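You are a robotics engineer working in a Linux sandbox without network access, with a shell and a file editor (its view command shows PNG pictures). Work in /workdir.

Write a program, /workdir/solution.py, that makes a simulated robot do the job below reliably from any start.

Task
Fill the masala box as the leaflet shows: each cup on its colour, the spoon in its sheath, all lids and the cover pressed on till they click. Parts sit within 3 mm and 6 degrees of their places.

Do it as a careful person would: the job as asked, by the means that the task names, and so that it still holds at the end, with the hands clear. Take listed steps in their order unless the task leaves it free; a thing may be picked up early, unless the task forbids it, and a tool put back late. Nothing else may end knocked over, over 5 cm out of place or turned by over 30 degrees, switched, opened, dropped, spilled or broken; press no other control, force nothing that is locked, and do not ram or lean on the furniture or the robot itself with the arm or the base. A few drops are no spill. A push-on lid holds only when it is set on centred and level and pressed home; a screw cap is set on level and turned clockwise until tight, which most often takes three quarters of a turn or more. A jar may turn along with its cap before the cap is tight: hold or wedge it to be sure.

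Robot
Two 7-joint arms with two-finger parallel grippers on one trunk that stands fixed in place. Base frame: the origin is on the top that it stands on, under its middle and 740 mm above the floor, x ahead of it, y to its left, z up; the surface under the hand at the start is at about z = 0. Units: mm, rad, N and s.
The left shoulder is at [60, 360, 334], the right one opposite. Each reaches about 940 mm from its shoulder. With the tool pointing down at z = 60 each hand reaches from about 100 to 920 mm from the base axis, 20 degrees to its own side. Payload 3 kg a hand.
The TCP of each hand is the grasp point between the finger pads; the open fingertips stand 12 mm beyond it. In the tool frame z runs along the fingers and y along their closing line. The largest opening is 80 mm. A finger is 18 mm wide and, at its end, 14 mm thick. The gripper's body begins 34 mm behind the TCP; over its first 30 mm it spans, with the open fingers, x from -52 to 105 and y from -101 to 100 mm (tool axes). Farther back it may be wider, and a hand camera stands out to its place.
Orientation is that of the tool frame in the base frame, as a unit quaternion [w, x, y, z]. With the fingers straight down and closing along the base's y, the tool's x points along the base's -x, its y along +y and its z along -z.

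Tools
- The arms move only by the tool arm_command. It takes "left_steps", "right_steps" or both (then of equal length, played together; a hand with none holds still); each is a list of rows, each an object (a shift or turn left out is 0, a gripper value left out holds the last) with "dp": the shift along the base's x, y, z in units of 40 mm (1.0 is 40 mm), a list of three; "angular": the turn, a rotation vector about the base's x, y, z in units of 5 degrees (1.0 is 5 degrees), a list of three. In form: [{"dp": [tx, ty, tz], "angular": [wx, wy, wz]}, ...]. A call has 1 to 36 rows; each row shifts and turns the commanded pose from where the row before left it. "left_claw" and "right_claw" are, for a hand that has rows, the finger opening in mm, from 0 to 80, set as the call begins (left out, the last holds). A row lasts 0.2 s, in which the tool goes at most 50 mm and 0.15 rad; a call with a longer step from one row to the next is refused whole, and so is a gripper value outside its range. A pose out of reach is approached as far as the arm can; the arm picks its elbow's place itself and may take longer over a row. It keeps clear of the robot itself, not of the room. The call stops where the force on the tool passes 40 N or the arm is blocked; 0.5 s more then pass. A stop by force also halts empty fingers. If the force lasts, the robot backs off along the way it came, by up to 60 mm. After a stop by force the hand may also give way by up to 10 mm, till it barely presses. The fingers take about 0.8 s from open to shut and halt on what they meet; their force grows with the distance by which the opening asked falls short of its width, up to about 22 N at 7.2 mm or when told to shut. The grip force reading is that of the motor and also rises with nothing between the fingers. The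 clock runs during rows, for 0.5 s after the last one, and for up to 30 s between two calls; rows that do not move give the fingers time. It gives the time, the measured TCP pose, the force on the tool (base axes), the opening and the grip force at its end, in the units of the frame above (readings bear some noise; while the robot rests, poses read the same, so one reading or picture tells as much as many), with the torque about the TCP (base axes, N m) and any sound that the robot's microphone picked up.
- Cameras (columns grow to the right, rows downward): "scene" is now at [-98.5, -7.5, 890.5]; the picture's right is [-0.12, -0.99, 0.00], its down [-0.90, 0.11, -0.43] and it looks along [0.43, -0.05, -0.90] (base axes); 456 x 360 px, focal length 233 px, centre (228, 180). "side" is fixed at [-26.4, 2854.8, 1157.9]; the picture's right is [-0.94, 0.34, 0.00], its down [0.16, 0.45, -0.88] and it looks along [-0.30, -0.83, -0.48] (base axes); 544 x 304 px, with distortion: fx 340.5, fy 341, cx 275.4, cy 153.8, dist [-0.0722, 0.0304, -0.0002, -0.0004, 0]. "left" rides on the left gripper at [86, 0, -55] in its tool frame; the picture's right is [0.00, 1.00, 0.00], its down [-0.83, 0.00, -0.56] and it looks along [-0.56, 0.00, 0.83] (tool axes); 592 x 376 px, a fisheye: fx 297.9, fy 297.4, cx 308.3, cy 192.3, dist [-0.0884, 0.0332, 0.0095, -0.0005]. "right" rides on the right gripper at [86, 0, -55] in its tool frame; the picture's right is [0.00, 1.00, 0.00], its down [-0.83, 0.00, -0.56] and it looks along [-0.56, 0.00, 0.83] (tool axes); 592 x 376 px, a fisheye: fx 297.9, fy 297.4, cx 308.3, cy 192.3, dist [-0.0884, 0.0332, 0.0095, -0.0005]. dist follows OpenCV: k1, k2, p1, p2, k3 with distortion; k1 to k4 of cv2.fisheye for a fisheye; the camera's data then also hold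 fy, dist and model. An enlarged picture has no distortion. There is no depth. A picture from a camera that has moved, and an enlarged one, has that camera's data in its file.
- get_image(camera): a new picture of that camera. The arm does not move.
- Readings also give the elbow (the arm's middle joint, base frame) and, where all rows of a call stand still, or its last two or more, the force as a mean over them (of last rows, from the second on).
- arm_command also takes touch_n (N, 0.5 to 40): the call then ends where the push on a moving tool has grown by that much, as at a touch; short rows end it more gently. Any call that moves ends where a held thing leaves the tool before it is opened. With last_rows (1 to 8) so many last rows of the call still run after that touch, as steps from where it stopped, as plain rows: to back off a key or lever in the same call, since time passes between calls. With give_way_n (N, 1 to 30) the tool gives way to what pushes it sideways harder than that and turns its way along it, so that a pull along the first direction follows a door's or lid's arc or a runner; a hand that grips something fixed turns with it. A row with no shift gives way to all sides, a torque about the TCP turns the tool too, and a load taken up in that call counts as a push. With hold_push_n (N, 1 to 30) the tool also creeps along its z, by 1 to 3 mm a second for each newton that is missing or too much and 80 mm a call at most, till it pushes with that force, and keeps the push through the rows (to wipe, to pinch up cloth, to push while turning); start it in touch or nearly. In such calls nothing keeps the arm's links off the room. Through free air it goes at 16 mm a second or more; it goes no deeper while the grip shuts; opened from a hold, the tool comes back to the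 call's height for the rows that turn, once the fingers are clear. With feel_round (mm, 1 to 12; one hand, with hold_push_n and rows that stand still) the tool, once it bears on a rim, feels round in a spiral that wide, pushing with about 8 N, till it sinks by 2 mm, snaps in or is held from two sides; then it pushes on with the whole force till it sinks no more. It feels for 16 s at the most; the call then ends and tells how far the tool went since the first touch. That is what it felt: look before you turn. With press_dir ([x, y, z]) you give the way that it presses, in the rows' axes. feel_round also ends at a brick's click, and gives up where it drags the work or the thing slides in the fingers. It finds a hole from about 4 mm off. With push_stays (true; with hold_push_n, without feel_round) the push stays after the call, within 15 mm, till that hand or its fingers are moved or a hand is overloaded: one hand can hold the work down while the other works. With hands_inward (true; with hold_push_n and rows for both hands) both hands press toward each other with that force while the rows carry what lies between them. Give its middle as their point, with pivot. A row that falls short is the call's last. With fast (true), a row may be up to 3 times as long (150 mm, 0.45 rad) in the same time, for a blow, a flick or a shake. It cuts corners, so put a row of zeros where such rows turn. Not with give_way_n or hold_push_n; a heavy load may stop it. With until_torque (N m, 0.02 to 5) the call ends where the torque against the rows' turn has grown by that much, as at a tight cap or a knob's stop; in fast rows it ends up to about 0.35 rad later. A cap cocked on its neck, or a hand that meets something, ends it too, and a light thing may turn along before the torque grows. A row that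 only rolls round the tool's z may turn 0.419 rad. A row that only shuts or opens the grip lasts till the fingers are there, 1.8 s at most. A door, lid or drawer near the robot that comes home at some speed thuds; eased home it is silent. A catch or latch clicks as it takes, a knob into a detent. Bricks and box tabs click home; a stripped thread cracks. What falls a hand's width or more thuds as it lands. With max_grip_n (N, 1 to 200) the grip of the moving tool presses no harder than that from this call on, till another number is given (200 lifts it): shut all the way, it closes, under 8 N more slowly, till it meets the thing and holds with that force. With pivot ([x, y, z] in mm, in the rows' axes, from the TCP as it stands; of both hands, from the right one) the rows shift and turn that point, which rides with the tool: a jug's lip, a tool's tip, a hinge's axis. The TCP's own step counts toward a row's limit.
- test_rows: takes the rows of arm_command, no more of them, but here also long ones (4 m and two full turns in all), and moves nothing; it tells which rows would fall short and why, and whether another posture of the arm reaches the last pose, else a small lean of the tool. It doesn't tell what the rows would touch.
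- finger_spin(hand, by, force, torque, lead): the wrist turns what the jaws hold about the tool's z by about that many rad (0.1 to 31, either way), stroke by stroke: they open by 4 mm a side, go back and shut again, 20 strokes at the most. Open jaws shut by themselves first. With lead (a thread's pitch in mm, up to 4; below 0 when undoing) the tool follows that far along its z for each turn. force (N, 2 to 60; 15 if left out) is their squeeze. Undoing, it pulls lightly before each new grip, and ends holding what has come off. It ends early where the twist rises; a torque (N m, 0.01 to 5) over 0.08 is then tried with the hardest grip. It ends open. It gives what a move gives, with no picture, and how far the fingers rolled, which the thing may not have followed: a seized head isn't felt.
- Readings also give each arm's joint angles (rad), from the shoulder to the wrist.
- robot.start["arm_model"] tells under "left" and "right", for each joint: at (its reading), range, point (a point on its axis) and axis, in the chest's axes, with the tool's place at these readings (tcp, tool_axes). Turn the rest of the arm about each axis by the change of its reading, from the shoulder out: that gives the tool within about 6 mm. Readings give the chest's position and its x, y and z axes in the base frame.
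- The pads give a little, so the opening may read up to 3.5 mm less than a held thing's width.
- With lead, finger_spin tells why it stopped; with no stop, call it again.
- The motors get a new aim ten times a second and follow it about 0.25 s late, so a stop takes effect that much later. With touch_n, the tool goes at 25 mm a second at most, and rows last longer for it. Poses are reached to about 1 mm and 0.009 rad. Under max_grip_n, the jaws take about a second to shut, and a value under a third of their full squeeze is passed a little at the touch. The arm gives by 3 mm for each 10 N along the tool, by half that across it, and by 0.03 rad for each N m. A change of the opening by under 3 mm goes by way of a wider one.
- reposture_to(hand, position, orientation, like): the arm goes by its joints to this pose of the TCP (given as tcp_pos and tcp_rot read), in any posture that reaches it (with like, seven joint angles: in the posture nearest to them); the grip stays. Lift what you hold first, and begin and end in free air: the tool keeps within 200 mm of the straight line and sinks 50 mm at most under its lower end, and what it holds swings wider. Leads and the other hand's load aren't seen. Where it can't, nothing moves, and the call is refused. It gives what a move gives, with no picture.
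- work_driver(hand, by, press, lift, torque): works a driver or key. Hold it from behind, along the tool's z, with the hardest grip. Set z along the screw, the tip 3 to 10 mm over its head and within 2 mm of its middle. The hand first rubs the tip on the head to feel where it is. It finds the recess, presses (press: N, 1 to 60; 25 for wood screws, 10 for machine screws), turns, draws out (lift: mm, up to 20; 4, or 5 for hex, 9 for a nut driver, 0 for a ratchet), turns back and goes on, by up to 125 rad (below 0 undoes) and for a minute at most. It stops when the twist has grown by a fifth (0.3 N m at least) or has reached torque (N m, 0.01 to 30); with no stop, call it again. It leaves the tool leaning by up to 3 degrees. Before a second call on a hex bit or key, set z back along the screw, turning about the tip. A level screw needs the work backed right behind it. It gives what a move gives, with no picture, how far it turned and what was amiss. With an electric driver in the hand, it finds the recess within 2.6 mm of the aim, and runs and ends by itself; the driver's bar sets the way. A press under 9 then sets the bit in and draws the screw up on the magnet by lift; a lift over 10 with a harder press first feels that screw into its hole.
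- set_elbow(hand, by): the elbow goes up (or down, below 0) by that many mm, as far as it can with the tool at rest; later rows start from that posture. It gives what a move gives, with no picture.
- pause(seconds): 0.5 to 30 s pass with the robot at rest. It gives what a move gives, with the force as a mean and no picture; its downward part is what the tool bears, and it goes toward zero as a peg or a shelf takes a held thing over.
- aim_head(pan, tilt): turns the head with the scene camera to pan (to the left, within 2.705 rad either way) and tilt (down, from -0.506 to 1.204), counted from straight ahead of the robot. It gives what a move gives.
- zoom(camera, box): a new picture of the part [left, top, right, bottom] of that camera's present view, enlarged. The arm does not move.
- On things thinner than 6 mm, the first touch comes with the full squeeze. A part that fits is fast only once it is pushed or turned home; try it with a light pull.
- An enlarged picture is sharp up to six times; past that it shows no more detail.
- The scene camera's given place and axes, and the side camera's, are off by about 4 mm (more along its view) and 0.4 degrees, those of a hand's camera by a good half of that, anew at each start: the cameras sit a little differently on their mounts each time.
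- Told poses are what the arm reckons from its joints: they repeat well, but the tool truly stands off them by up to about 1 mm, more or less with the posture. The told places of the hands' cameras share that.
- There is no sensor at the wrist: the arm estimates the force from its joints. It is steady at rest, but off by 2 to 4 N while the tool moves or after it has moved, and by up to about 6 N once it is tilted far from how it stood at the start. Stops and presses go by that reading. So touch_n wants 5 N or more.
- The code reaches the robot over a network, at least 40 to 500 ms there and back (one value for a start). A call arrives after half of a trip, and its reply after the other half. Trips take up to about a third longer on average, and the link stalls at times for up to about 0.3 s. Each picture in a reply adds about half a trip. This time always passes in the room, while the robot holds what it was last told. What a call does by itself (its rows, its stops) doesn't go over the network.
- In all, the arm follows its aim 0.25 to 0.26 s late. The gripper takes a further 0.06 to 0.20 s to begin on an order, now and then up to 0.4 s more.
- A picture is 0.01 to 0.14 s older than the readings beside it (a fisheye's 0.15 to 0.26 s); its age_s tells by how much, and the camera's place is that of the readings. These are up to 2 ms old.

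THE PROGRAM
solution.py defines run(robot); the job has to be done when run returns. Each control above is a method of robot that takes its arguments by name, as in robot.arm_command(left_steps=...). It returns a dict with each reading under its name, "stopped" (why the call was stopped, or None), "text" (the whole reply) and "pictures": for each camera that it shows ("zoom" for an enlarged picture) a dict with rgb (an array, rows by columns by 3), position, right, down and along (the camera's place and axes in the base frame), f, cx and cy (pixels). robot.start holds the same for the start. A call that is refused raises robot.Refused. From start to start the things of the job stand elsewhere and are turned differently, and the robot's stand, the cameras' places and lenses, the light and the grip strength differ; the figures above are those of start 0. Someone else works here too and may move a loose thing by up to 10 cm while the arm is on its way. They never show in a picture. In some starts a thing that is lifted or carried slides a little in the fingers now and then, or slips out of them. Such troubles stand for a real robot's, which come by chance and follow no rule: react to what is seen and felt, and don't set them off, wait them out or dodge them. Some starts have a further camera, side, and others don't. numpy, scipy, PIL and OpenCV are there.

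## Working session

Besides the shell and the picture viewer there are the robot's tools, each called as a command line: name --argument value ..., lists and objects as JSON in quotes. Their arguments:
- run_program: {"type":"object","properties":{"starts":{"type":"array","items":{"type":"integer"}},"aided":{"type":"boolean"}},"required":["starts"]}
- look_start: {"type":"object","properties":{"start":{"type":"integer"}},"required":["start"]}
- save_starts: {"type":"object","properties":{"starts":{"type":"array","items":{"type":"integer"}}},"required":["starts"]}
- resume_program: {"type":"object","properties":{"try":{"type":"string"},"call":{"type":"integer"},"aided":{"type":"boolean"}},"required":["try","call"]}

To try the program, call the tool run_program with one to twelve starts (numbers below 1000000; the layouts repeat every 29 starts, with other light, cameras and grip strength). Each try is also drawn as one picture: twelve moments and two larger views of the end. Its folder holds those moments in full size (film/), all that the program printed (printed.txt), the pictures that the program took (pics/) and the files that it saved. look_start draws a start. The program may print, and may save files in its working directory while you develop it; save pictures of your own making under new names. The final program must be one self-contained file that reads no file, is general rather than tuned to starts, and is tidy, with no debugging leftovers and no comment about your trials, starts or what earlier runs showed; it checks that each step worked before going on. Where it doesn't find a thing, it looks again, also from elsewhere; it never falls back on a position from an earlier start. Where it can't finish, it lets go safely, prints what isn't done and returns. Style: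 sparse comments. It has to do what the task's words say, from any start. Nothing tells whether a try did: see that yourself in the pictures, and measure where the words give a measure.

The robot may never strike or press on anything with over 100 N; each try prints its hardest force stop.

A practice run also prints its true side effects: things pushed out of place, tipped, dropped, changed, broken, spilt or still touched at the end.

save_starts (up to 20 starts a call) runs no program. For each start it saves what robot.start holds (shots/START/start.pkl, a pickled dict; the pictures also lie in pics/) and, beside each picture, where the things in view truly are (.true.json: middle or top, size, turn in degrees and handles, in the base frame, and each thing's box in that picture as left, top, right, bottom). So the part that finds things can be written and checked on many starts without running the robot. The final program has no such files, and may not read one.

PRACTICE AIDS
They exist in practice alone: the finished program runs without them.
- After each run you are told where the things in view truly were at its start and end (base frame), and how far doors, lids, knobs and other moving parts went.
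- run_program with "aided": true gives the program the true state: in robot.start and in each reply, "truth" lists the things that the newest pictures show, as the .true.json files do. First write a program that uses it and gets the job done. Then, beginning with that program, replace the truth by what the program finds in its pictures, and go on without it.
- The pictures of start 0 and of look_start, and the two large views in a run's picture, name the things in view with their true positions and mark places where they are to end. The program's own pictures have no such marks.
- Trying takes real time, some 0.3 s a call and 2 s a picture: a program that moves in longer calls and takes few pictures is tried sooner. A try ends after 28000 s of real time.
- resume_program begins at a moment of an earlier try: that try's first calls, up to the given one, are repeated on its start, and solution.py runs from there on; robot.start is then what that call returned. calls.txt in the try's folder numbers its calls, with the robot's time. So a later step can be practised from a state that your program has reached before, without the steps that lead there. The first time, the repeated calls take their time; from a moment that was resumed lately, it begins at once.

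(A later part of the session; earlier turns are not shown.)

```bash
cd /workdir; cat dev/src/22_fit.py dev/src/24_find.py dev/src/25_fallen.py dev/src/26_mount.py
```

```text
# ---------------------------------------------------------------- fitting shapes to pictures

# A shape has rows of point, tangent, the normals of two faces that meet there (none: always seen), and girth.
TOP, OUT, UNDER, IN = np.radians([90, 0, -90, 180])


def circle(radius, height, count, *faces):
    out = ring(1, 0, count)
    normals = [np.cos(face) * out + np.sin(face) * UP for face in (2 * faces)[:2]] or [0 * out] * 2
    return np.hstack([ring(radius, height, count), np.cross(UP, out), *normals, np.zeros((count, 1))])


def flanks(radius, low, high, count):
    """The two sides of a cylinder, wherever the camera sees them."""
    return np.array([np.r_[height * UP, UP, np.zeros(6), side * radius]
                     for side in (1, -1) for height in np.linspace(low, high, count)])


def bowl_rim(count=32):
    """The upright oval of the spoon's bowl, which is open toward -x."""
    c, s, _ = ring(1, 0, count).T
    return np.stack([0 * c - 2, 8.3 * c, 47 + 11.2 * s, 0 * c, -8.3 * s, 11.2 * c] + [0 * c] * 7, 1)


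def raised(shape, offset):
    return shape + np.r_[offset, np.zeros(10)]


LID_TOP = np.vstack([circle(24.65, 10, 40, TOP), circle(28.67, 10, 24, TOP), circle(29.67, 8.6, 32, TOP, OUT),
                     circle(6.7, 23, 20, TOP, OUT)])
SHAPES = {
    "cup": np.vstack([circle(24.55, 37, 40), circle(26.42, 35.8, 40), circle(26.5, 26.4, 24, OUT),
                      circle(26.6, 11.5, 24, OUT), circle(24.6, 30, 20, IN)]),
    "lid": np.vstack([LID_TOP, circle(29.67, 0, 12, OUT), circle(26.9, 1.3, 8, IN)]),
    "capped": np.vstack([raised(LID_TOP, UP * LID_ON_CUP), circle(29.67, LID_ON_CUP, 12, OUT),
                         circle(26.6, 11.5, 24, OUT), circle(26.3, 0.7, 24, OUT, UNDER),
                         circle(26.6, 26.4, 24, -0.7), flanks(26.6, 2, 18, 5), flanks(6.6, 44, 51, 3)]),
    "cover": np.vstack([circle(93.7, 12, 72), circle(102.3, 12, 36), circle(104.5, 9.3, 60), circle(13, 33, 16)]),
    "rim": np.vstack([circle(98.5, 66, 48), circle(100, 66, 60)]),
    "disc": circle(25.2, 0, 24),
    "sheath": np.vstack([circle(5, 23, 12), circle(8.7, 23, 12)]),
    "holder": np.vstack([circle(9, 20, 32), circle(6.1, 20, 16), circle(9, 0, 12, OUT)]),
    "bowl": bowl_rim(),
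    "spoon": np.vstack([bowl_rim(), flanks(4, 1, 25, 13), circle(3.9, 0.3, 48, OUT)]),
}
ALL_ROUND = SHAPES | {
    "lid": np.vstack([SHAPES["lid"], circle(29.6, 0, 28, UNDER), circle(27.7, 0, 32, UNDER), circle(24.5, 8, 24, UNDER),
                      circle(6.7, 9, 10, UNDER), circle(4.7, 7, 10, UNDER)]),
    "capped": np.vstack([raised(LID_TOP, UP * LID_ON_CUP), circle(29.67, LID_ON_CUP, 16, OUT), circle(26.6, 26, 40, -0.3),
                         circle(26.6, 11, 40, OUT), circle(26.4, 2, 24, OUT, UNDER), circle(24.6, 0, 32, OUT, UNDER),
                         flanks(26.7, 3, 25, 8), flanks(29.67, 31, 38, 3), flanks(6.9, 44, 52, 4)]),
}


def outline(view, shape, pos, axes):
    """A shape's points, their normals across the line of sight, and how well each faces the camera."""
    points, along, *faces = (shape[:, k:k + 3] @ np.swapaxes(axes, -1, -2) for k in (0, 3, 6, 9))
    points, girth = points + pos[..., None, :], shape[:, 12]
    sight = unit(view.origin - points)
    across = np.cross(along, sight)
    facing = np.where(shape[:, 6:12].any(1), 6 * np.max(np.sum(sight * faces, -1), 0) - 0.6,
                      np.where(girth, 3 * np.linalg.norm(across, axis=-1) - 1, 1))
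    return points + girth[:, None] * unit(across), unit(across), np.clip(facing, 0, 1)


def pull(view, points, across, blur):
    """For each point: how well it lies on an edge, how far off that edge is, and whether it is in view."""
    uv = view.project(points)
    step = view.project(points + across) - uv
    scale = np.linalg.norm(step, axis=-1)
    normal = step / scale[..., None]
    x, y = normal[..., 0], normal[..., 1]
    edge = view.sample(view.field(blur), uv + np.multiply.outer([-0.7 * blur, 0, 0.7 * blur], normal))
    behind, here, ahead = np.maximum(edge[..., 0] * (x * x - y * y) + edge[..., 1] * 2 * x * y, 0)
    offset = 2.4 * blur * (ahead - behind) / (behind + here + ahead + 0.05) / scale
    return np.minimum(here, 1), offset, view.sample(view.clear, uv)


def agreement(view, shape, thing, blur=1.0):
    """The share of a shape that lies on edges; it counts less when most of it is out of view."""
    points, across, seen = outline(view, shape, thing.pos, thing.axes)
    match, _, clear = pull(view, points, across, blur)
    return np.sum(seen * clear * match, -1) / np.maximum(np.sum(seen * clear, -1), 0.4 * seen.sum(-1) + 1)


def fit(view, thing, leeway, shape=None, basis=np.eye(3), starts=40):
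    """The best pose near a thing's. The leeway is three shifts and three turns along the basis."""
    shape = SHAPES[thing.kind] if shape is None else shape
    leeway, pixel = np.asarray(leeway, float), view.pixel(thing.pos)
    pivot = np.median(shape[:, 2])
    change = RANDOM.uniform(-0.8, 0.8, (starts, 6))
    change[::3, 3:5] = change[0] = 0
    coarse = int(np.clip(np.round(np.log2(leeway[:2].max() / pixel / 4)), 1, 4))
    for blur in 2.0 ** np.r_[coarse:0:-1, 1, 0]:
        for last in (False, False, False, True):
            axes = turn(change[:, 3:] * leeway[3:] @ basis.T) @ thing.axes
            middle = thing.at(pivot) + change[:, :3] * leeway[:3] @ basis.T
            points, across, seen = outline(view, shape, middle - pivot * axes[..., 2], axes)
            match, offset, clear = pull(view, points, across, blur)
            shown = seen * clear
            if last:
                break
            slope = np.concatenate([across @ basis, np.cross(points - middle[:, None], across) @ basis], -1) * leeway
            weighted = np.swapaxes(slope * (shown * match)[..., None], 1, 2) / (blur * pixel) ** 2
            firmness = weighted @ slope + np.eye(6)
            change += np.linalg.solve(firmness, weighted @ offset[..., None] - change[..., None])[..., 0]
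            change = np.clip(change, -1.2, 1.2)
        best = np.argsort(-np.sum(shown * (match - 0.3), 1))[:starts // 4]
        # Rims have several edges side by side: jolt the good poses by about that spacing.
        jolt = np.linalg.solve(np.swapaxes(np.linalg.cholesky(firmness[best]), 1, 2), RANDOM.normal(size=(len(best), 6, 3)))
        jolt *= 0.9 * np.sqrt(np.sum(shown * match, 1))[best, None, None] / (blur * pixel) / 2
        change = np.vstack([change[best], *(change[best] + np.moveaxis(np.clip(jolt, -0.7, 0.7), 2, 0))])
    found = replace(thing, pos=middle[best[0]] - pivot * axes[best[0], :, 2], axes=axes[best[0]])
    return replace(found, score=agreement(view, shape, found))


# ---------------------------------------------------------------- finding things

def tint(rgb):
    red, green, blue = np.moveaxis(np.log(rgb + 8), -1, 0)
    return np.stack([red - green, green - blue, np.log(rgb.max(-1) + 8)], -1)


def floor_kinds(rgb):
    """Where the table and where a board shows."""
    warm, yellow, bright = np.moveaxis(tint(rgb), -1, 0)
    return ((warm < -0.07) & (warm > -0.3) & (yellow > 0.02) & (yellow < 0.26),
            (warm > 0.1) & (warm < 0.38) & (yellow > -0.02) & (yellow < 0.2) & (bright > 3.5) & (bright < 4.85))


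def from_above(view, height, step, slant=0.95):
    """A level grid of points under the camera, their colours, and which of them are seen."""
    reach = (view.origin[2] - height) * np.tan(slant)
    x, y = (np.arange(max(low, middle - reach), min(high, middle + reach), step)
            for middle, (low, high) in zip(view.origin, WORK_AREA))
    points = np.stack(np.broadcast_arrays(x[:, None], y, height), -1)
    uv = view.project(points)
    return points, view.sample(view.rgb, uv), (view.sample(view.clear, uv) > 0.99) & (apart(points, view.origin) < reach)


def peaks(score, least, spacing, most):
    top = (score >= cv2.dilate(score, np.ones((spacing, spacing)))) & (score > least)
    return np.argwhere(top)[np.argsort(-score[top])[:most]]


def ring_places(view, radius, height, least, most):
    """Where a level or tilted ring of this radius may lie."""
    step = 1.5 if radius < 50 else 2.5
    points, rgb, seen = from_above(view, height, step)
    edges = widened(edge_field(rgb) * seen[..., None], 2.0)
    edges /= np.maximum(np.linalg.norm(edges, axis=-1, keepdims=True), 1)
    half, round_, best = int(radius / step) + 3, ring(1, 0, 360)[:, :2], 0
    for squash, angle in [(1, 0)] + [(0.8, a) for a in np.radians([0, 45, 90, 135]) if radius < 50]:
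        axes = rot(2, angle)[:2, :2]
        cells = np.round(round_ * [squash, 1] @ axes.T * radius / step).astype(int) + half
        x, y = unit(round_ / [squash, 1] @ axes.T).T
        kernel = np.zeros((2 * half + 1, 2 * half + 1, 2), np.float32)
        np.add.at(kernel, (cells[:, 1], cells[:, 0]), np.stack([x * x - y * y, 2 * x * y], 1) / 360)
        best = np.maximum(best, sum(cv2.filter2D(edges[..., k], -1, kernel[..., k], borderType=cv2.BORDER_CONSTANT)
                                    for k in (0, 1)))
    return [points[i, j] for i, j in peaks(best * seen, least, 2 * half - 5, most)]


def on_floor(view, point, radius):
    around = point * [1, 1, 0] + ring(radius, 6, 36)
    return np.sum(np.any(floor_kinds(view.colour(around)), 0) & view.shows(around)) > 8


def tint_gap(seen, spice):
    return np.linalg.norm((seen - SPICE_TINTS[spice]) * [1, 0.7, 0.3], axis=-1)


def filling(view, cup):
    """The colour of what is in a cup."""
    return tint(np.median(view.colour(place(np.vstack([ring(r, 31, 24) for r in (9, 13, 16)]), cup.pos, cup.axes)), 0))


def settle(view, thing, leeway, starts=40):
    """Fits a thing that stands on the table, on a board, or tilted on a board's edge."""
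    top = np.median(SHAPES[thing.kind][:, 2])
    sight = view.origin - thing.at(top)

    def standing(height):
        return replace(thing, axes=np.eye(3), pos=thing.at(top) + sight * (height + top - thing.at(top)[2]) / sight[2] - top * UP)

    lean = 0.15 if thing.kind == "cover" else 0.5
    loose = [fit(view, guess, [leeway, leeway, rise, lean, lean, 0], starts=starts)
             for guess, rise in ((standing(7.5), 2.5), (thing, 5))]
    fits = [fit(view, standing(height), [leeway, leeway, 0.4, 0, 0, 0], starts=16) for height in (0, BOARD_TOP)]
    if thing.kind == "cover":
        return max(fits + loose, key=lambda t: t.score)
    return max(fits + [t for t in loose if 0.06 < t.tilt < 0.6], key=lambda t: t.score - 0.02 * (t.tilt > 0))


def as_kind(kind, point, eye):
    """A thing of this kind near the table, its top on the line of sight through a point."""
    top = np.median(SHAPES[kind][:, 2])
    return Thing(kind, point + (eye - point) * (top + 6 - point[2]) / (eye - point)[2] - top * UP)


def small_things(view, kinds):
    """What may be cups, lids or capped cups."""
    for spot in ring_places(view, 26, 25, 0.3, 16):
        if between(view.origin - spot, UP) < 0.8 and on_floor(view, spot, 40):
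            best = max((fit(view, as_kind(kind, spot, view.origin), [12, 12, 8, 0.5, 0.5, 0], starts=20) for kind in kinds),
                       key=lambda t: t.score)
            if best.score > 0.55 and view.shows(best.at(20) + ring(28, 0, 20)).mean() > 0.7:
                yield best


def identify(view, thing, kinds):
    """Which of the kinds a small thing is, from an enlarged picture."""
    top = thing.at(np.median(SHAPES[thing.kind][:, 2]))
    guesses = [thing if kind == thing.kind else as_kind(kind, top, view.origin) for kind in kinds]
    return max((settle(view, guess, 6, 24) for guess in guesses), key=lambda t: t.score)


def hidden_in_box(points, eye, seated):
    """Which points are hidden by the wall or by seated cups; all in the box's axes."""
    def lifted(height):
        return points + (eye - points) * (np.maximum(height - points[..., 2:], 0) / (eye[2] - points[..., 2:]))

    hidden = apart(lifted(66), np.zeros(3)) > 98
    for spice in seated:
        for height in (15, 30, 43):
            hidden |= (points[..., 2] < 30) & (apart(lifted(height), SEATS[spice]) < 29.5)
    return hidden


def box_inside(view, box, seated):
    """The edges in the box that can be seen: free seats and the lids of seated cups."""
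    shape = np.vstack([raised(LID_TOP[::2], seat + UP * LID_ON_CUP) if spice in seated
                       else raised(SHAPES["disc"], seat) for spice, seat in SEATS.items()])
    return shape[~hidden_in_box(shape[:, :3], (view.origin - box.pos) @ box.axes, seated)]


def fit_box(view, box, seated, leeway):
    inside = box_inside(view, box, seated)
    box = fit(view, box, leeway, np.vstack([SHAPES["rim"], inside]), starts=16)
    return replace(box, score=min(box.score, agreement(view, inside, box)))


def measure_box(view, box, seated, offset):
    """The box, placed best at the seat or sheath that has this offset."""
    box = fit_box(view, replace(box, pos=box.pos * [1, 1, 0]), seated, [8, 8, 1, 0, 0, 0.1])
    if box.score < 0.45:
        return None
    if not offset[:2].any():
        return box
    detail = raised(SHAPES["sheath"], SHEATH * [1, 1, 0]) if offset is SHEATH else raised(SHAPES["disc"], offset)
    detail = detail[~hidden_in_box(detail[:, :3], (view.origin - box.pos) @ box.axes, seated)]
    near = fit(view, box, [1.5, 1.5, 0, 0, 0, 0], detail, starts=8) if len(detail) > 10 else box
    return near if near.score > 0.6 else box


def seat_tints(view, box, seated):
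    """The colour at each seat that can be seen."""
    eye, tints = (view.origin - box.pos) @ box.axes, {}
    for spice, seat in SEATS.items():
        spots = seat + ring(18, 30 * (spice in seated), 20)
        points = place(spots, box.pos, box.axes)
        seen = view.shows(points) & ~hidden_in_box(spots, eye, seated)
        if seen.sum() > 8:
            tints[spice] = tint(np.median(view.colour(points[seen]), 0))
    return tints


def boxes(view, seated):
    for spot in ring_places(view, 99, 66, 0.3, 2):
        rim = fit(view, Thing("box", spot * [1, 1, 0]), [12, 12, 3, 0, 0, 0], SHAPES["rim"], starts=8)
        options = []
        for yaw in np.radians(np.arange(0, 360, 6)):
            box = replace(rim, axes=rot(2, yaw))
            gaps = [min(tint_gap(seen, spice), 0.7) for spice, seen in seat_tints(view, box, seated).items()]
            if len(gaps) > 3:
                options.append((np.mean(gaps) - 0.2 * agreement(view, box_inside(view, box, seated), box, 4.0), yaw))
        if options and rim.score > 0.4:
            box = fit_box(view, replace(rim, axes=rot(2, min(options)[1])), seated, [6, 6, 3, 0, 0, 0.15])
            if box.score > 0.45:
                yield box


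def covers(view):
    for spot in ring_places(view, 99, 20, 0.3, 2):
        cover = fit(view, Thing("cover", spot - 12 * UP), [14, 14, 8, 0.15, 0.15, 0], starts=20)
        if cover.score > 0.55 and on_floor(view, spot, 60):
            yield cover


def holders(view):
    points, rgb, seen = from_above(view, BOARD_TOP + 20, 1.5, 0.7)
    warm, yellow, bright = np.moveaxis(tint(rgb), -1, 0)
    wood = seen & (warm > 0.08) & (warm < 0.32) & (yellow > 0.22) & (yellow < 0.6) & (bright > 4.5)
    share = [cv2.blur(wood.astype(np.float32), (size, size)) for size in (13, 31)]
    for i, j in peaks(share[0] - 2 * share[1], 0.12, 21, 5):
        holder = fit(view, Thing("holder", points[i, j] - 20 * UP), [7, 7, 0, 0, 0, 0], starts=12)
        if holder.score > 0.5 and on_floor(view, holder.pos, 20):
            yield holder


def measure_holder(view, thing):
    """The spoon's holder, or the spoon that stands in it."""
    holder = fit(view, replace(thing, kind="holder"), [8, 8, 1, 0, 0, 0], starts=20)
    if holder.score < 0.4:
        return None
    if thing.kind == "holder":
        return holder
    yaws = rot(2, np.radians(np.arange(0, 360, 3)))
    scores = agreement(view, SHAPES["bowl"], replace(holder, axes=yaws), 2.0)
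    spoon = replace(holder, kind="spoon", axes=yaws[np.argmax(scores)])
    spoon = fit(view, spoon, [0.7, 0.7, 0.5, 0.03, 0.03, 0.1], SHAPES["bowl"], starts=12)
    return spoon if spoon.score > 0.3 else None


def best_of(sightings, spacing):
    """One thing for each place, from (camera's place, thing) pairs: the clearest sighting of the likeliest kind."""
    def worth(pair):
        return pair[1].score - 0.3 * between(pair[0] - pair[1].pos, UP) ** 2

    things, rest = [], sorted(sightings, key=worth, reverse=True)
    while rest:
        middle = rest[0][1].at(20)
        same = [pair for pair in rest if apart(pair[1].at(20), middle) < spacing]
        rest = [pair for pair in rest if apart(pair[1].at(20), middle) >= spacing]
        things.append(max(same, key=lambda pair: sum((worth(p) - 0.4) ** 2 for p in same if p[1].kind == pair[1].kind))[1])
    return things


def name_cups(cups, spices):
    """Gives each spice the cup of its colour."""
    if not cups or not spices:
        return []
    cost = np.array([[tint_gap(cup.tint, spice) - 0.3 * cup.score for spice in spices] for cup in cups])
    return [replace(cups[i], spice=spices[j]) for i, j in zip(*linear_sum_assignment(np.minimum(cost, 0.3)))
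            if cost[i, j] < 0.3]


def floor_grid():
    x, y = (np.arange(low, high, FLOOR_STEP) for low, high in WORK_AREA)
    return np.stack(np.broadcast_arrays(x[:, None], y, 4.0), -1)


def floor_seen(view):
    return np.array(floor_kinds(view.colour(floor_grid()))) & view.shows(floor_grid())


def map_room(floor, room):
    """Finds the boards, the walls and the leaflet from where table and boards were seen."""
    points = floor_grid()
    x, y = points[:, 0, 0], points[0, :, 1]
    table, board = (cv2.morphologyEx(m.astype(np.uint8), cv2.MORPH_OPEN, np.ones((3, 3))) for m in floor)
    soft = [cv2.GaussianBlur(m.astype(np.float32), None, 20 / FLOOR_STEP) for m in (table & ~board, board & ~table)]
    room.floor = np.dstack([points[..., :2], BOARD_TOP * (soft[1] + 1e-3) / (soft[0] + soft[1] + 2e-3)])
    free = (table | board) > 0
    room.right_wall = y[np.argmax(free[(x > 150) & (x < 600)].mean(0) > 0.4)]
    room.back_wall = x[np.nonzero(free.sum(1) > 100 / FLOOR_STEP)[0].max(initial=len(x) // 2)]
    for thing in room.things:
        free |= apart(points, thing.pos) < SIZE[thing.kind][0] + 8
    taken = ~free & (x[:, None] > 400) & (x[:, None] < room.back_wall - 60) & (y > room.right_wall + 20) & (y < 480)
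    taken = cv2.morphologyEx(taken.astype(np.uint8), cv2.MORPH_OPEN, np.ones((11, 41)))
    count, labels, stats, _ = cv2.connectedComponentsWithStats(taken)
    if count > 1:
        rows, columns = np.nonzero(labels == 1 + np.argmax(stats[1:, cv2.CC_STAT_AREA]))
        room.leaflet = (x[rows.min()] - 5, y[columns.min()] - 10, y[columns.max()] + 10)


# ---------------------------------------------------------------- finding what has fallen

FALLEN_TILTS = {"lid": (0, 35, 70, 150, 180), "capped": (0, 40, 85, 150), "cup": (0,), "cover": (0, 15, 30),
                "spoon": (90, 270)}
EMPTY_BOX = np.vstack([SHAPES["rim"], circle(98, 4, 72), *(
    raised(circle(*edge, 24), seat) for seat in SEATS.values() for edge in ((25.2, 0), (27.3, 5), (29.3, 5), (29.3, 0)))])


def odd_places(view, room, near):
    """Where edges of all directions gather that belong to no known thing, the likeliest first."""
    points, rgb, seen = from_above(view.without([thing.hull() for thing in room.things]), 20, 1.5, 0.85)
    edges = edge_field(rgb) * (seen & (room.gap(points) > 0))[..., None]
    edges *= np.sum(edges ** 2, -1, keepdims=True) ** 2
    mixed = (cv2.GaussianBlur(np.linalg.norm(edges, axis=-1), None, 12)
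             - np.linalg.norm(cv2.GaussianBlur(edges, None, 12), axis=-1))
    spots = [points[i, j] for i, j in peaks(mixed * np.exp(-apart(points, near) / 200), 0.004, 41, 6)]
    return [spot for spot in spots if on_floor(view, spot, 45)]


def unexplained(view, things):
    """The same view, less the edges of these things."""
    view, keep = copy(view), np.ones(view.clear.shape, np.uint8)
    for thing in things:
        shape = EMPTY_BOX if thing.kind == "box" else SHAPES[thing.kind]
        points, _, seen = outline(view, shape, thing.pos, thing.axes)
        along = 3.8 * shape[:, 3:6] @ thing.axes.T
        dashes = view.project(np.stack([points - along, points + along], 1)[seen > 0])
        cv2.polylines(keep, dashes.round().astype(np.int32), False, 0, int(1.6 / view.pixel(thing.pos)) + 1)
    view.fields = {0: edge_field(view.rgb) * keep[..., None]}
    return view


def fallen_poses(kind, floor, tilt, count=10000):
    """Random poses round a point of the floor; what lies nearly level may also lie on other things."""
    radius, height = SIZE[kind]
    axes = rot(2, RANDOM.uniform(-np.pi, np.pi, count)) @ rot(1, np.radians(RANDOM.normal(tilt, 5 * (kind != "spoon"), count)))
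    pos = floor + RANDOM.uniform(-1, 1, (count, 3)) * (20 + radius / 3) - height / 2 * axes[..., 2]
    under = RANDOM.choice([0, 0, 4, 8, 12, 12, 30, 45, 60][:9 if tilt < 45 else 6], count)
    pos[:, 2] = floor[2] + 4 if kind == "spoon" else under - np.min(axes[:, 2] @ Thing(kind, 0 * UP).hull().T, 1)
    return pos, axes


def fit_fallen(view, thing, leeway, starts=24):
    free = [1, 1, 0, 0, 0, 0.04] if thing.kind == "spoon" else [1, 1, 2] + [1.2 / SIZE[thing.kind][0]] * 3
    return fit(view, thing, leeway * np.array(free), ALL_ROUND[thing.kind], starts=starts)


def any_way_up(view, kind, floor):
    """Fits of a fallen thing near a point of the floor."""
    blur = 2.0 ** max(np.round(np.log2((0.6 + SIZE[kind][0] / 40) / view.pixel(floor))), 0)
    found = []
    for tilt in FALLEN_TILTS[kind]:
        pos, axes = fallen_poses(kind, floor, tilt)
        best = np.argsort(-agreement(view, ALL_ROUND[kind][::5], Thing(kind, pos, axes), blur))[:6]
        found += [fit_fallen(view, Thing(kind, pos[i], axes[i], fallen=True), 6, 12) for i in best]
    found = [fit_fallen(view, thing, 3) for thing in sorted(found, key=lambda t: -t.score)[:6]]
    return [thing for thing in found if -10 < thing.hull()[:, 2].min() < (75 if thing.tilt < 0.7 else 22)]
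def mount_error(shots, box):
    """How a hand camera is shifted and turned on its mount (tool axes), from (view, tool axes) of the empty box."""
    leeway = np.r_[3, 3, 3, 0.006, 0.006, 0.006, 20, 20, 0.1]
    change, views = np.zeros(9), [copy(view) for view, _ in shots]
    for blur in np.repeat([8.0, 4.0, 2.0, 1.0], 5):
        firmness, force = np.diag(leeway ** -2.0), -change / leeway ** 2
        moved = replace(box, pos=box.pos * [1, 1, 0] + [*change[6:8], 0], axes=rot(2, change[8]) @ box.axes)
        for view, (told, tool) in zip(views, shots):
            view.origin, view.axes = told.origin + tool @ change[:3], turn(tool @ change[3:6]) @ told.axes
            shape = np.vstack([SHAPES["rim"], box_inside(view, moved, ())])
            points, across, seen = outline(view, shape, moved.pos, moved.axes)
            match, offset, clear = pull(view, points, across, blur)
            slope = np.hstack([-across @ tool, -np.cross(points - view.origin, across) @ tool,
                               across[:, :2], np.cross(points - moved.pos, across)[:, 2:]])
            weighted = slope.T * seen * clear * match / (blur * view.pixel(moved.pos)) ** 2
            firmness, force = firmness + weighted @ slope, force + weighted @ offset
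        change += np.linalg.solve(firmness, force)
    return change[:6], replace(moved, score=min(agreement(view, SHAPES["rim"], moved) for view in views))
```

```bash
cd /workdir; cat dev/src/30_arm.py dev/src/40_rig.py
```

```text
# ---------------------------------------------------------------- the arms

UPPER_ARM = np.array([82.5, 0.0, 316.0])
FOREARM = np.array([-82.5, 0.0, 384.0])
WRIST_TO_TCP = np.array([-88.0, 0.0, 207.0])
# Balls (x, y, z, radius) round the right arm's shoulder, upper arm, elbow, forearm and wrist; the left mirrors it.
LINK_BALLS = [np.array(b, float) for b in (
    [(0, 60, 0, 62), (0, -60, 0, 62)],
    [(0, 0, 100, 62), (0, 0, 200, 62), (10, 0, 270, 55)],
    [(0, 55, 0, 60), (0, -55, 0, 60), (-72, 0, 40, 55), (-82, 0, 110, 60)],
    [(0, 0, -200, 58), (0, 60, -120, 50), (0, 75, -50, 50), (0, 70, 0, 55)],
    [(0, 0, 0, 52), (-88, 0, -30, 42), (-88, 0, 0, 50), (-88, 0, 60, 47)])]
LINK_RADII = np.concatenate(LINK_BALLS)[:, 3]
WRIST_BALLS = 7
HAND_BODY = np.array(
    [(x, y, z) for x in (-22, 22) for y in np.linspace(-101, 101, 9) for z in (-34, -50, -67, -83, -100)]
    + [(x, y, z) for x, z in ((-37, -40), (-52, -45), (-52, -64), (-52, -83), (94, -48), (107, -67), (70, -65))
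       for y in (-18, 0, 18)], float)


def finger_points(opening):
    half = opening / 2
    return np.array([(s * x, t * (half + y), z) for s in (-1, 0, 1) for t in (-1, 1)
                     for x, y, z in ((9, 0, 12), (9, 14, 12), (10, 14, -3), (11, 22, -12), (13, 31, -22))])


def hand_bodies(opening):
    """Convex bodies round the fingers and the palm."""
    fingers = finger_points(opening)
    fingers = np.vstack([fingers, fingers * [1, 1, 0] - 34 * UP]) * [1.15, 1, 1]
    palm = np.array([(x, y, z) for x in (25, -25) for y in np.linspace(-105, 105, 15) for z in (-30, -60)], float)
    return [palm] + [np.vstack([fingers[s * fingers[:, 1] > 0] + [0, s * y, 1] for y in (-0.5, 2)]) for s in (1, -1)]


class Arm:
    """Kinematics of one arm, with what is known of its hand."""

    def __init__(self, name, model, chest):
        self.name = name
        self.shoulder = np.add(chest, model["point"][0])
        self.low, self.high = np.array(model["range"]).T
        self.sign = np.ones(7)
        self.sign[::2] = np.sign(model["axis"][0][2])
        self.mount = None
        self.load = None
        self.opening = 80.0
        self.rest = None
        self.refused = []

    def forward(self, q):
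        """TCP, tool axes and the middles of the link balls for rows of joint angles."""
        q = np.atleast_2d(q) * self.sign
        r1 = rot(2, q[:, 0])
        r3 = r1 @ rot(1, q[:, 1]) @ rot(2, q[:, 2])
        r4 = r3 @ rot(1, q[:, 3])
        r5 = r4 @ rot(2, q[:, 4])
        r6 = r5 @ rot(1, q[:, 5])
        shoulder = np.tile(self.shoulder, (len(q), 1))
        elbow = shoulder + r3 @ UPPER_ARM
        wrist = elbow + r4 @ FOREARM
        frames = zip(LINK_BALLS, (shoulder, shoulder, elbow, wrist, wrist), (r1, r3, r4, r5, r6))
        balls = np.concatenate([place(b[:, :3] * [1, self.sign[0], 1], origin, axes) for b, origin, axes in frames], 1)
        return wrist + r6 @ WRIST_TO_TCP, r6 @ rot(2, q[:, 6]), balls

    def inverse(self, tcp, axes, roll):
        """Joint angles (4 branches, n, 7) for n poses, each with its last joint given; NaN if none."""
        r6 = axes @ rot(2, -roll)
        reach = tcp - self.shoulder - r6 @ WRIST_TO_TCP
        a, b = np.linalg.norm(UPPER_ARM), np.linalg.norm(FOREARM)
        v6 = np.einsum("nij,ni->nj", r6, reach)
        found = []
        with np.errstate(invalid="ignore"):
            q4 = (np.arccos((np.sum(reach ** 2, -1) - a * a - b * b) / (2 * a * b))
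                  + between(UPPER_ARM, UP) + between(FOREARM, UP))
            v4 = rot(1, -q4) @ UPPER_ARM + FOREARM
            for s in (1, -1):
                q6 = s * np.arccos(v4[:, 2] / np.hypot(v6[:, 0], v6[:, 2])) - np.arctan2(v6[:, 0], v6[:, 2])
                v5 = np.einsum("nij,nj->ni", rot(1, q6), v6)
                q5 = np.arctan2(0, v4[:, 0]) - np.arctan2(v5[:, 1], v5[:, 0])
                r3 = r6 @ rot(1, -q6) @ rot(2, -q5) @ rot(1, -q4)
                for t in (1, -1):
                    found.append(np.stack([
                        np.arctan2(t * r3[:, 1, 2], t * r3[:, 0, 2]), t * np.arccos(r3[:, 2, 2]),
                        np.arctan2(t * r3[:, 2, 1], -t * r3[:, 2, 0]), q4, q5, q6, roll], -1))
        middle = (self.low + self.high) / 2
        return wrap(np.array(found) * self.sign - middle) + middle

    def plain_roll(self, tcp, axes):
        """The last joint's angle that puts the wrist between the shoulder and the tool."""
        outward = np.einsum("nij,ni->nj", axes, (tcp - self.shoulder) * [1, 1, 0])
        return -np.arctan2(-outward[:, 1], -outward[:, 0])

    def slack(self, q):
        return np.nan_to_num(np.minimum(q - self.low, self.high - q).min(-1), nan=-1.0)


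# ---------------------------------------------------------------- moving

REST = np.array([330.0, 520.0, 520.0])
MAST_TOP = np.array([-10.0, 0.0, 950.0])


@dataclass
class Approach:
    """The tool's way from free air, through a gate, to where it works."""
    axes: np.ndarray
    start: np.ndarray
    gate: np.ndarray
    end: np.ndarray
    cost: float = 0.0


def pose_only(axes, tcp, cost=0.0):
    return Approach(axes, tcp, tcp, tcp, cost)


class Rig:
    """Moves the arms without touching the room."""

    def __init__(self, robot, room):
        self.robot, self.room, self.state = robot, room, robot.start
        self.arms = [Arm(name, robot.start["arm_model"][name], robot.start["chest position"])
                     for name in ("left", "right")]
        self.failed, self.dropped = [], None
        self.still = self.clicked = False
        for arm, side in zip(self.arms, (1, -1)):
            tcp, axes = REST[None] * [1, side, 1], tool_down([0.0])
            options = arm.inverse(tcp, axes, arm.plain_roll(tcp, axes))[:, 0]
            arm.rest = min(options[arm.slack(options) > 0.1], key=lambda q: abs(q[2]) + abs(q[4]))

    def read(self, arm, what):
        return np.array(self.state[f"{arm.name}_{what}"])

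    def pose(self, arm):
        return self.read(arm, "tcp_pos"), Rotation.from_quat(np.roll(self.read(arm, "tcp_rot"), -1)).as_matrix()

    def joints(self, arm):
        return self.read(arm, "joint angles")

    def other(self, arm):
        return self.arms[arm is self.arms[0]]

    def hand_gap(self, tcp, axes, opening, load=None, skip=()):
        """The distance of a hand and its load to the room, and their points."""
        body = place(HAND_BODY if load is None else np.vstack([HAND_BODY, load.hull()]), tcp, axes)
        fingers = place(finger_points(opening), tcp, axes)
        gaps = self.room.gap(body, skip), self.room.above_floor(body), self.room.gap(fingers, skip, True)
        return np.concatenate(gaps, -1).min(-1), np.concatenate([body, fingers], -2)

    def gaps(self, arm, q, other_q, opening, load=None, skip=()):
        """For rows of joint angles: the distances to the room and to what the robot keeps free round itself."""
        tcp, axes, balls = arm.forward(q)
        room, hand = self.hand_gap(tcp, axes, opening, load, skip)
        links = np.minimum(self.room.gap(balls[:, 4:], skip), self.room.above_floor(balls[:, 4:])) - LINK_RADII[4:]
        room = np.minimum(room, links.min(1))
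        points = np.concatenate([balls[:, 4:], hand], 1)
        radii = np.concatenate([LINK_RADII[4:], np.zeros(hand.shape[1])])
        far = len(LINK_RADII) - 4 - WRIST_BALLS
        own = np.minimum(self.base_gap(points[:, far:], arm.shoulder),
                         self.ball_gap(points[:, far:], balls[:, :3], LINK_RADII[:3]) - 27) - radii[far:]
        other = self.other(arm)
        other_tcp, other_axes, other_balls = other.forward(other_q)
        other_hand = place(np.array([(0, -70, -55), (0, 70, -55), (0, 0, -25), (80, 0, -55)]), other_tcp, other_axes)
        rest = np.min([
            self.ball_gap(points, np.concatenate([other_balls, other_hand], 1), np.r_[LINK_RADII, [55] * 4]) - 72,
            self.base_gap(points, other.shoulder) - 4, self.column_gap(points, MAST_TOP, 92)], 0)
        return room, np.minimum(own.min(1), (rest - radii).min(1))

    def base_gap(self, points, shoulder):
        foot = np.maximum(apart(points, shoulder) - 104, points[..., 2] - 155)
        return np.minimum(foot, self.column_gap(points, shoulder, 80))

    @staticmethod
    def column_gap(points, top, radius):
        return np.hypot(apart(points, top), np.maximum(points[..., 2] - top[2], 0)) - radius

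    @staticmethod
    def ball_gap(points, middles, radii):
        return np.min([np.linalg.norm(points - middles[:, None, k], axis=-1) - r for k, r in enumerate(radii)], 0)

    def postures(self, arm, approaches, opening, skip=(), nearness=0.4, enough=4):
        """The feasible approaches as (cost, approach, joint angles at its start), best first."""
        if approaches:
            ends = (np.array([getattr(a, k) for a in approaches]) for k in ("end", "axes"))
            approaches = [a for a, gap in zip(approaches, self.hand_gap(*ends, opening, None, skip)[0]) if gap > 2]
        if not approaches:
            return []
        spread = np.radians(np.arange(-180, 180, 10))
        which = np.repeat(np.arange(len(approaches)), len(spread))
        axes, start, gate, end, cost = (np.array([getattr(a, k) for a in approaches], float)[which]
                                        for k in ("axes", "start", "gate", "end", "cost"))
        for way in self.failed:
            cost += 3 * ((np.linalg.norm(end - way.end, axis=1) < 20) & (np.abs(axes - way.axes).max((1, 2)) < 0.5))
        roll = arm.plain_roll(end, axes) + np.tile(spread, len(approaches))
        q = np.array([arm.inverse(tcp, axes, roll) for tcp in (start, gate, end)])
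        slack, sweep = arm.slack(q).min(0), np.ptp(q, axis=0)
        branch, i = np.nonzero((slack > 0.07) & (sweep[..., 3:].max(-1) < 0.8))
        q, slack, sweep = q[:, branch, i], slack[branch, i], sweep[branch, i]
        cost = (cost[i] + 5 * np.maximum(0.3 - slack, 0) + 0.6 * np.abs(q[2, :, 2]) + 0.4 * np.abs(q[2, :, 4])
                + 0.5 * sweep.max(1, initial=0) + nearness * np.abs(q[0] - self.joints(arm)).max(1, initial=0))
        for refused in arm.refused:
            cost += 3 * (np.abs(q[0] - refused).max(1, initial=0) < 0.4)
        found, other_q = {}, self.other(arm).rest
        for batch in np.array_split(np.argsort(cost), max(1, len(cost) // 60)):
            if not len(batch) or (len(found) >= enough and cost[batch[0]] > min(f[0] for f in found.values())):
                break
            room, own = np.minimum(self.gaps(arm, q[0, batch], other_q, opening, arm.load, skip),
                                   self.gaps(arm, q[2, batch], other_q, opening, None, skip))
            total = cost[batch] + 0.15 * np.maximum(20 - room, 0) + 0.2 * np.maximum(12 - own, 0)
            for k in np.nonzero((room > 2) & (own > 0))[0]:
                n = which[i[batch[k]]]
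                if total[k] < found.get(n, [np.inf])[0]:
                    found[n] = (total[k], approaches[n], q[0, batch[k]])
        return sorted(found.values(), key=lambda f: f[0])

    def handiest(self, approaches):
        return min(self.arms, key=lambda arm: min((f[0] for f in self.postures(arm, approaches, arm.opening)), default=np.inf))

    def route(self, arm, goal):
        """Joint angles to pass through on a clear way to the goal, by a lazily checked road map."""
        start = self.joints(arm)
        gaps = partial(self.gaps, arm, other_q=self.joints(self.other(arm)), opening=arm.opening, load=arm.load)
        upright = arm.load.axes if arm.load and not arm.load.fallen else DOWN
        tcp, axes, _ = arm.forward([start, goal])
        room, own = gaps([start, goal])
        least_room, least_own = min(15, room.min() - 1), min(11, own.min() - 2)
        lowest = min(tcp[:, 2].min() - 15, 130)
        lean = 1.2 if arm.load is None else 0.3 if arm.load.kind == "cup" else 0.7
        lean = max(lean, between(axes @ upright[:, 2], UP).max() + 0.05)

        def fine(q):
            p, r, _ = arm.forward(q)
            a, b = gaps(q)
            return (a > least_room) & (b > least_own) & (p[:, 2] > lowest) & (between(r @ upright[:, 2], UP) < lean)

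        def clear(a, b):
            return fine(np.linspace(a, b, int(np.abs(a - b).max() / 0.04) + 3)[1:-1]).all()

        if clear(start, goal):
            return [goal]
        n = 6000
        share = RANDOM.uniform(-0.1, 1.1, (n, 1))
        via = tcp[0] + share * (tcp[1] - tcp[0]) + RANDOM.normal(size=(n, 3)) * [70, 70, 50] + [15, 0, 25]
        level = rot(2, RANDOM.uniform(-np.pi, np.pi, n)) @ upright.T
        nodes = arm.inverse(via, level, RANDOM.uniform(-np.pi, np.pi, n)).reshape(-1, 7)
        nodes = nodes[arm.slack(nodes) > 0.1]
        detour = np.linalg.norm(nodes - start, axis=1) + np.linalg.norm(nodes - goal, axis=1)
        nodes = nodes[np.argsort(detour * RANDOM.uniform(1, 1.5, len(nodes)))[:700]]
        nodes = np.vstack([start, goal, nodes[fine(nodes)][:350]])
        length = np.linalg.norm(nodes[:, None] - nodes, axis=-1)
        cost, passed = length + 0.25 * length ** 2 + 0.5, set()
        for _ in range(400):
            _, before = dijkstra(cost, indices=0, return_predecessors=True)
            if before[1] < 0:
                break
            way = [1]
            while way[0]:
                way.insert(0, before[way[0]])
            for a, b in zip(way, way[1:]):
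                if (a, b) not in passed and not clear(nodes[a], nodes[b]):
                    cost[a, b] = cost[b, a] = 0
                    break
                passed.add((a, b))
            else:
                k, short = 0, []
                while way[k] != 1:
                    k = next(j for j in range(len(way) - 1, k, -1) if j == k + 1 or clear(nodes[way[k]], nodes[way[j]]))
                    short.append(nodes[way[k]])
                return short
        raise NoWay(f"no clear way for the {arm.name} arm")

    def ask(self, control, **arguments):
        """Runs one of the robot's controls and listens for a click."""
        try:
            reply = getattr(self.robot, control)(**arguments)
        except self.robot.Refused as why:
            raise NoWay(f"{control} was refused: {why}")
        self.clicked |= any(line.startswith("heard") and ("snap" in line or "click" in line)
                            for line in reply["text"].split("\n"))
        return reply

    def call(self, arm, control, **arguments):
        """Moves an arm and makes sure that the hand still has its load."""
        self.state, self.still = self.ask(control, **arguments), control == "pause"
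        arm.opening = max(float(self.read(arm, "width")), 0.0)
        if arm.load and (arm.opening < 4 or "left the" in (self.state["stopped"] or "")):
            self.dropped, arm.load = arm.load.carried(*self.pose(arm)), None
            raise Slipped(f"the {self.dropped.kind} slipped out of the {arm.name} hand")

    def repose(self, arm, goal, halvings=2):
        """Goes by the joints; in halves where the tool would swing wide or the robot finds no way."""
        start = self.joints(arm)
        tcp, axes, _ = arm.forward(np.linspace(start, goal, 17))
        wide = (np.linalg.norm(tcp - np.linspace(tcp[0], tcp[-1], 17), axis=1).max() > 170
                or tcp[:, 2].min() < tcp[[0, -1], 2].min() - 40)
        if not wide:
            try:
                self.call(arm, "reposture_to", hand=arm.name, position=tcp[-1].tolist(), like=goal.tolist(),
                          orientation=np.roll(Rotation.from_matrix(axes[-1]).as_quat(), 1).tolist())
                if self.state["stopped"]:
                    raise Trouble(self.state["stopped"])
                return
            except NoWay:
                if not halvings:
                    raise
        for q in ((start + goal) / 2, goal):
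            self.repose(arm, q, halvings - (not wide))

    def travel(self, arm, goal):
        if np.abs(goal - self.joints(arm)).max() > 0.02:
            for q in self.route(arm, goal):
                self.repose(arm, q)

    def park(self, arm):
        if np.abs(arm.rest - self.joints(arm)).max() > 0.15:
            self.travel(arm, arm.rest)

    def rows(self, arm, legs, axes):
        """Rows from the tool's pose through (place, row length) pairs; the first leg also turns it."""
        here, now = self.pose(arm)
        spin, rows = Rotation.from_matrix(axes @ now.T).as_rotvec(), []
        for there, step in legs:
            n = int(max(1, np.ceil(np.linalg.norm(there - here) / step), np.ceil(np.linalg.norm(spin) / 0.1)))
            rows += [{"dp": ((there - here) / n / 40).tolist(), "angular": (np.degrees(spin) / n / 5).tolist()}] * n
            here, spin = there, np.zeros(3)
        return {f"{arm.name}_steps": rows}

    def reaches(self, arm, way):
        rows = self.rows(arm, [(way.gate, 25), (way.end, 25)], way.axes)
        return "every row is in reach" in self.ask("test_rows", **rows)["text"]

    def go(self, arm, approaches, skip=()):
        """Goes to the start of the best approach that the arm can follow."""
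        self.park(self.other(arm))
        why = f"the {arm.name} arm cannot get there"
        for _ in range(6):
            found = self.postures(arm, approaches, arm.opening, skip)
            if not found:
                break
            _, way, q = found[0]
            approaches = [other for other in approaches if other is not way]
            try:
                self.travel(arm, q)
                if way.end is way.start or self.reaches(arm, way):
                    return way
            except NoWay as trouble:
                why = trouble
            arm.refused.append(q)
        raise NoWay(why)

    def slide(self, arm, legs, axes=None, **options):
        """Straight moves; tells whether something stopped them."""
        self.call(arm, "arm_command", **self.rows(arm, legs, self.pose(arm)[1] if axes is None else axes), **options)
        return bool(self.state["stopped"]) or "hand out of reach" in self.state["text"]

    def calm(self, arm):
        if not self.still:
            self.call(arm, "pause", seconds=0.5)

    def stay(self, arm, rows=1, **options):
        self.call(arm, "arm_command", **{f"{arm.name}_steps": [{}] * rows}, **options)

    def grip(self, arm, opening, force=200):
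        self.stay(arm, **{f"{arm.name}_claw": float(opening)}, max_grip_n=force)
        return arm.opening
```

```bash
cd /workdir; cat dev/src/50_eyes.py dev/src/55_grips.py
```

```text
# ---------------------------------------------------------------- looking

CAMERA = np.array([86.0, 0.0, -55.0])


def outlooks(point, distance=350):
    """Poses in which the hand camera looks down on a point."""
    sight = rot(1, np.radians(-24)) @ UP
    axes = [(tool_down(yaw, np.radians(pitch)), cost) for pitch, cost in ((24, 0), (12, 0.5)) for yaw in YAWS]
    return [pose_only(a, point - a @ (distance * sight + CAMERA), cost) for a, cost in axes]


def poses_over(box):
    """Poses in which the hand camera keeps the box in view while the hand rolls."""
    offsets = np.vstack([ring(0, 170, 1), ring(30, 180, 6), ring(65, 210, 6)])
    return [pose_only(tool_down(yaw), box.pos + offset, np.hypot(*offset[:2]) / 30) for offset in offsets for yaw in YAWS[::2]]


def slant_outlooks(thing, distance=210):
    """Poses in which the hand camera sees a thing aslant."""
    poses = []
    for pitch, cost in ((0, 0), (15, 0), (30, 0.6)):
        for aside in (-0.6, -0.3, 0, 0.3, 0.6):
            sight = unit(np.array([-0.4, aside, 1]))
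            for axes in tool_down(YAWS, np.radians(pitch)):
                slant = between(-axes @ sight, thing.axis)
                if 0.55 < slant < 0.85:
                    poses.append(pose_only(axes, thing.at(25) - axes @ (distance * sight + CAMERA), cost))
    return poses


class Eyes:
    """Takes pictures with the hand cameras."""

    def __init__(self, rig):
        self.rig, self.lenses, self.balance = rig, {}, {}
        for arm in rig.arms:
            picture, (tcp, axes) = rig.state["pictures"][arm.name], rig.pose(arm)
            origin, camera = self.told(picture)
            self.lenses[arm] = Lens(picture, (origin - tcp) @ axes, axes.T @ camera)
            self.balance[arm] = np.ones(3, np.float32)

    @staticmethod
    def told(picture):
        return np.array(picture["position"]), np.array([picture["right"], picture["down"], picture["along"]]).T

    def view(self, arm, picture):
        tcp, axes = self.rig.pose(arm)
        origin, camera = self.told(picture)
        if arm.mount is not None:
            origin, camera = origin + axes @ arm.mount[:3], turn(axes @ arm.mount[3:]) @ camera
        view = View(picture, origin, camera).without(place(body, tcp, axes) for body in hand_bodies(arm.opening))
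        if view.fisheye is not None:
            shanks = [(11, s * (arm.opening / 2 + y), -z) for s in (1, -1) for y in range(13, 21) for z in range(16, 25)]
            grey = np.median(view.colour(place(np.array(shanks), tcp, axes)), 0)
            self.balance[arm] = grey.mean() / grey
        view.rgb *= self.balance[arm]
        return view

    def past_load(self, arm, view):
        if arm.load is None or arm.load.kind == "cover":
            return view
        return view.without([arm.load.carried(*self.rig.pose(arm)).hull()])

    def wide(self, arm):
        self.rig.calm(arm)
        return self.past_load(arm, self.view(arm, self.rig.ask("get_image", camera=arm.name)["pictures"][arm.name]))

    def close(self, arm, points):
        """An enlarged picture that takes in these points."""
        self.rig.calm(arm)
        lens, (tcp, axes) = self.lenses[arm], self.rig.pose(arm)
        uv = lens.project((points - tcp) @ axes)
        half = np.clip(np.ptp(uv, axis=0).max() / 2 + 22, 60, lens.size.min() / 2)
        middle = np.clip((uv.min(0) + uv.max(0)) / 2, half, lens.size - half)
        box = np.clip(np.r_[middle - half, middle + half], 0, np.tile(lens.size, 2))
        return self.view(arm, self.rig.ask("zoom", camera=arm.name, box=box.tolist())["pictures"]["zoom"])
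# ---------------------------------------------------------------- holding and placing

# Opening before the grip, width when held, and squeeze.
GRIPS = {"lid": (30, 13, 200), "capped": (30, 13, 200), "cup": (70, 52, 200), "cover": (46, 26, 200),
         "spoon": (28, 15.7, 12)}
RIM_GRIPS = {"lid": (78, 58.5, 200), "capped": GRIPS["cup"]}
PITCH_COSTS = {0: 0, 15: 0.1, 30: 0.8, -15: 0.8, 40: 1.6, -27: 2, 50: 2.5, -38: 3, 58: 3.2, -48: 4, 70: 4, 85: 4.5}


def holds(kind, awkward=False):
    """The ways to hold a kind of thing, plainest first: the thing in the tool's axes, with a cost."""
    thing = Thing(kind, np.zeros(3))
    if kind == "spoon":
        standing = [(-5, 53, 0, -10, 0), (-5, 53, np.pi, 10, 3)]
        lying = [(np.cos(yaw) * x, 48.5, yaw, pitch, cost) for yaw in (0, np.pi)
                 for x, pitch, cost in ((10.4, 65, 0), (-10.6, -47, 1), (9.6, 76, 3))]
        return [(thing.seen_from(np.array([x, 0, z]), tool_down(yaw, np.radians(pitch))), cost)
                for x, z, yaw, pitch, cost in (lying if awkward else standing)]
    tips = {"lid": 12.5, "capped": 12.5 + LID_ON_CUP, "cup": 10, "cover": 16}[kind]
    found = []
    for pitch, cost in PITCH_COSTS.items():
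        c, s = np.cos(np.radians(pitch)), abs(np.sin(np.radians(pitch)))
        for lean, shy in ((0, 3), (0.17, 0), (-0.17, 0), (0.17, 3), (-0.17, 3)) if awkward else ((0, 0),):
            tcp = [np.sign(pitch) * (np.clip(12 * s - 9 * c, 0, 8.2) + shy), 0, tips + 12 * c + 9 * s + 20 * abs(lean)]
            found.append((thing.seen_from(np.array(tcp), rot(0, lean) @ tool_down(0, np.radians(pitch))), cost + shy / 3))
    # What lies upside down is taken across its rim, to be turned over.
    for pitch in (92, 115, 130, 143, 160) if awkward and kind in RIM_GRIPS else ():
        axes = tool_down(0, np.radians(pitch))
        found.append((thing.seen_from((4.5 if kind == "lid" else 12) * UP - 5 * axes[:, 2], axes), pitch / 20))
    return found


def pitch_of(hold):
    return np.degrees(np.arctan2(hold.axis[0], -hold.axis[2]))


def grip_for(hold):
    return (RIM_GRIPS if pitch_of(hold) > 90 else GRIPS)[hold.kind]


def squared(load):
    """A load as the closing pads leave it: midway between them and square to their faces."""
    height = SIZE[load.kind][1] - 5
    axes = swing(load.axis, load.axis * [1, 0, 1]) @ load.axes
    return replace(load, axes=axes, pos=load.at(height) * [1, 0, 1] - height * axes[:, 2])


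@dataclass
class Berth:
    """Where a thing's foot is or is to be, fixed to the thing that is looked at for it."""
    on: Thing
    offset: tuple = (0, 0, 0)
    lift: float = 25
    back: tuple = (0, 0, -70)
    pitches: tuple = (-180, 180)

    @property
    def foot(self):
        return self.on.pos + self.on.axes @ self.offset

    @property
    def skip(self):
        return () if self.on.kind == "box" else (self.on,)

    def outskirts(self):
        """What a picture of the berth has to take in."""
        if self.on.kind in ("box", "spot"):
            return self.foot + np.vstack([ring(60, z, 8) for z in (0, 30)])
        return self.on.hull()

    def way(self, hold, axes):
        """The approach that turns the tool least from these axes."""
        # What is held too steeply for the hand to clear the table is set down on its edge.
        lean, pitch = 0, pitch_of(hold)
        if self.on.kind == "spot":
            lean = np.radians(pitch - np.clip(pitch, -36, 65 if hold.kind == "capped" else 60 if pitch > 90 else 50))
        if hold.kind == "spoon":
            axes = self.on.axes @ hold.axes.T
        else:
            axes = swing(axes @ rot(1, lean) @ hold.axis, self.on.axis) @ axes
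        end = self.foot + SIZE[hold.kind][0] * abs(np.sin(lean)) * UP - axes @ hold.pos
        gate = end + self.lift * (-axes[:, 2] if self.on.fallen else self.on.axis)
        return Approach(axes, gate + axes @ self.back, gate, end)

    def ways(self, hold):
        yaws = [0.0] if hold.kind == "spoon" else np.radians(np.arange(0, 360, 10))
        return [self.way(hold, self.on.axes @ rot(2, yaw) @ hold.axes.T) for yaw in yaws]

    def suits(self, hold):
        return self.pitches[0] < pitch_of(hold) < self.pitches[1]
```

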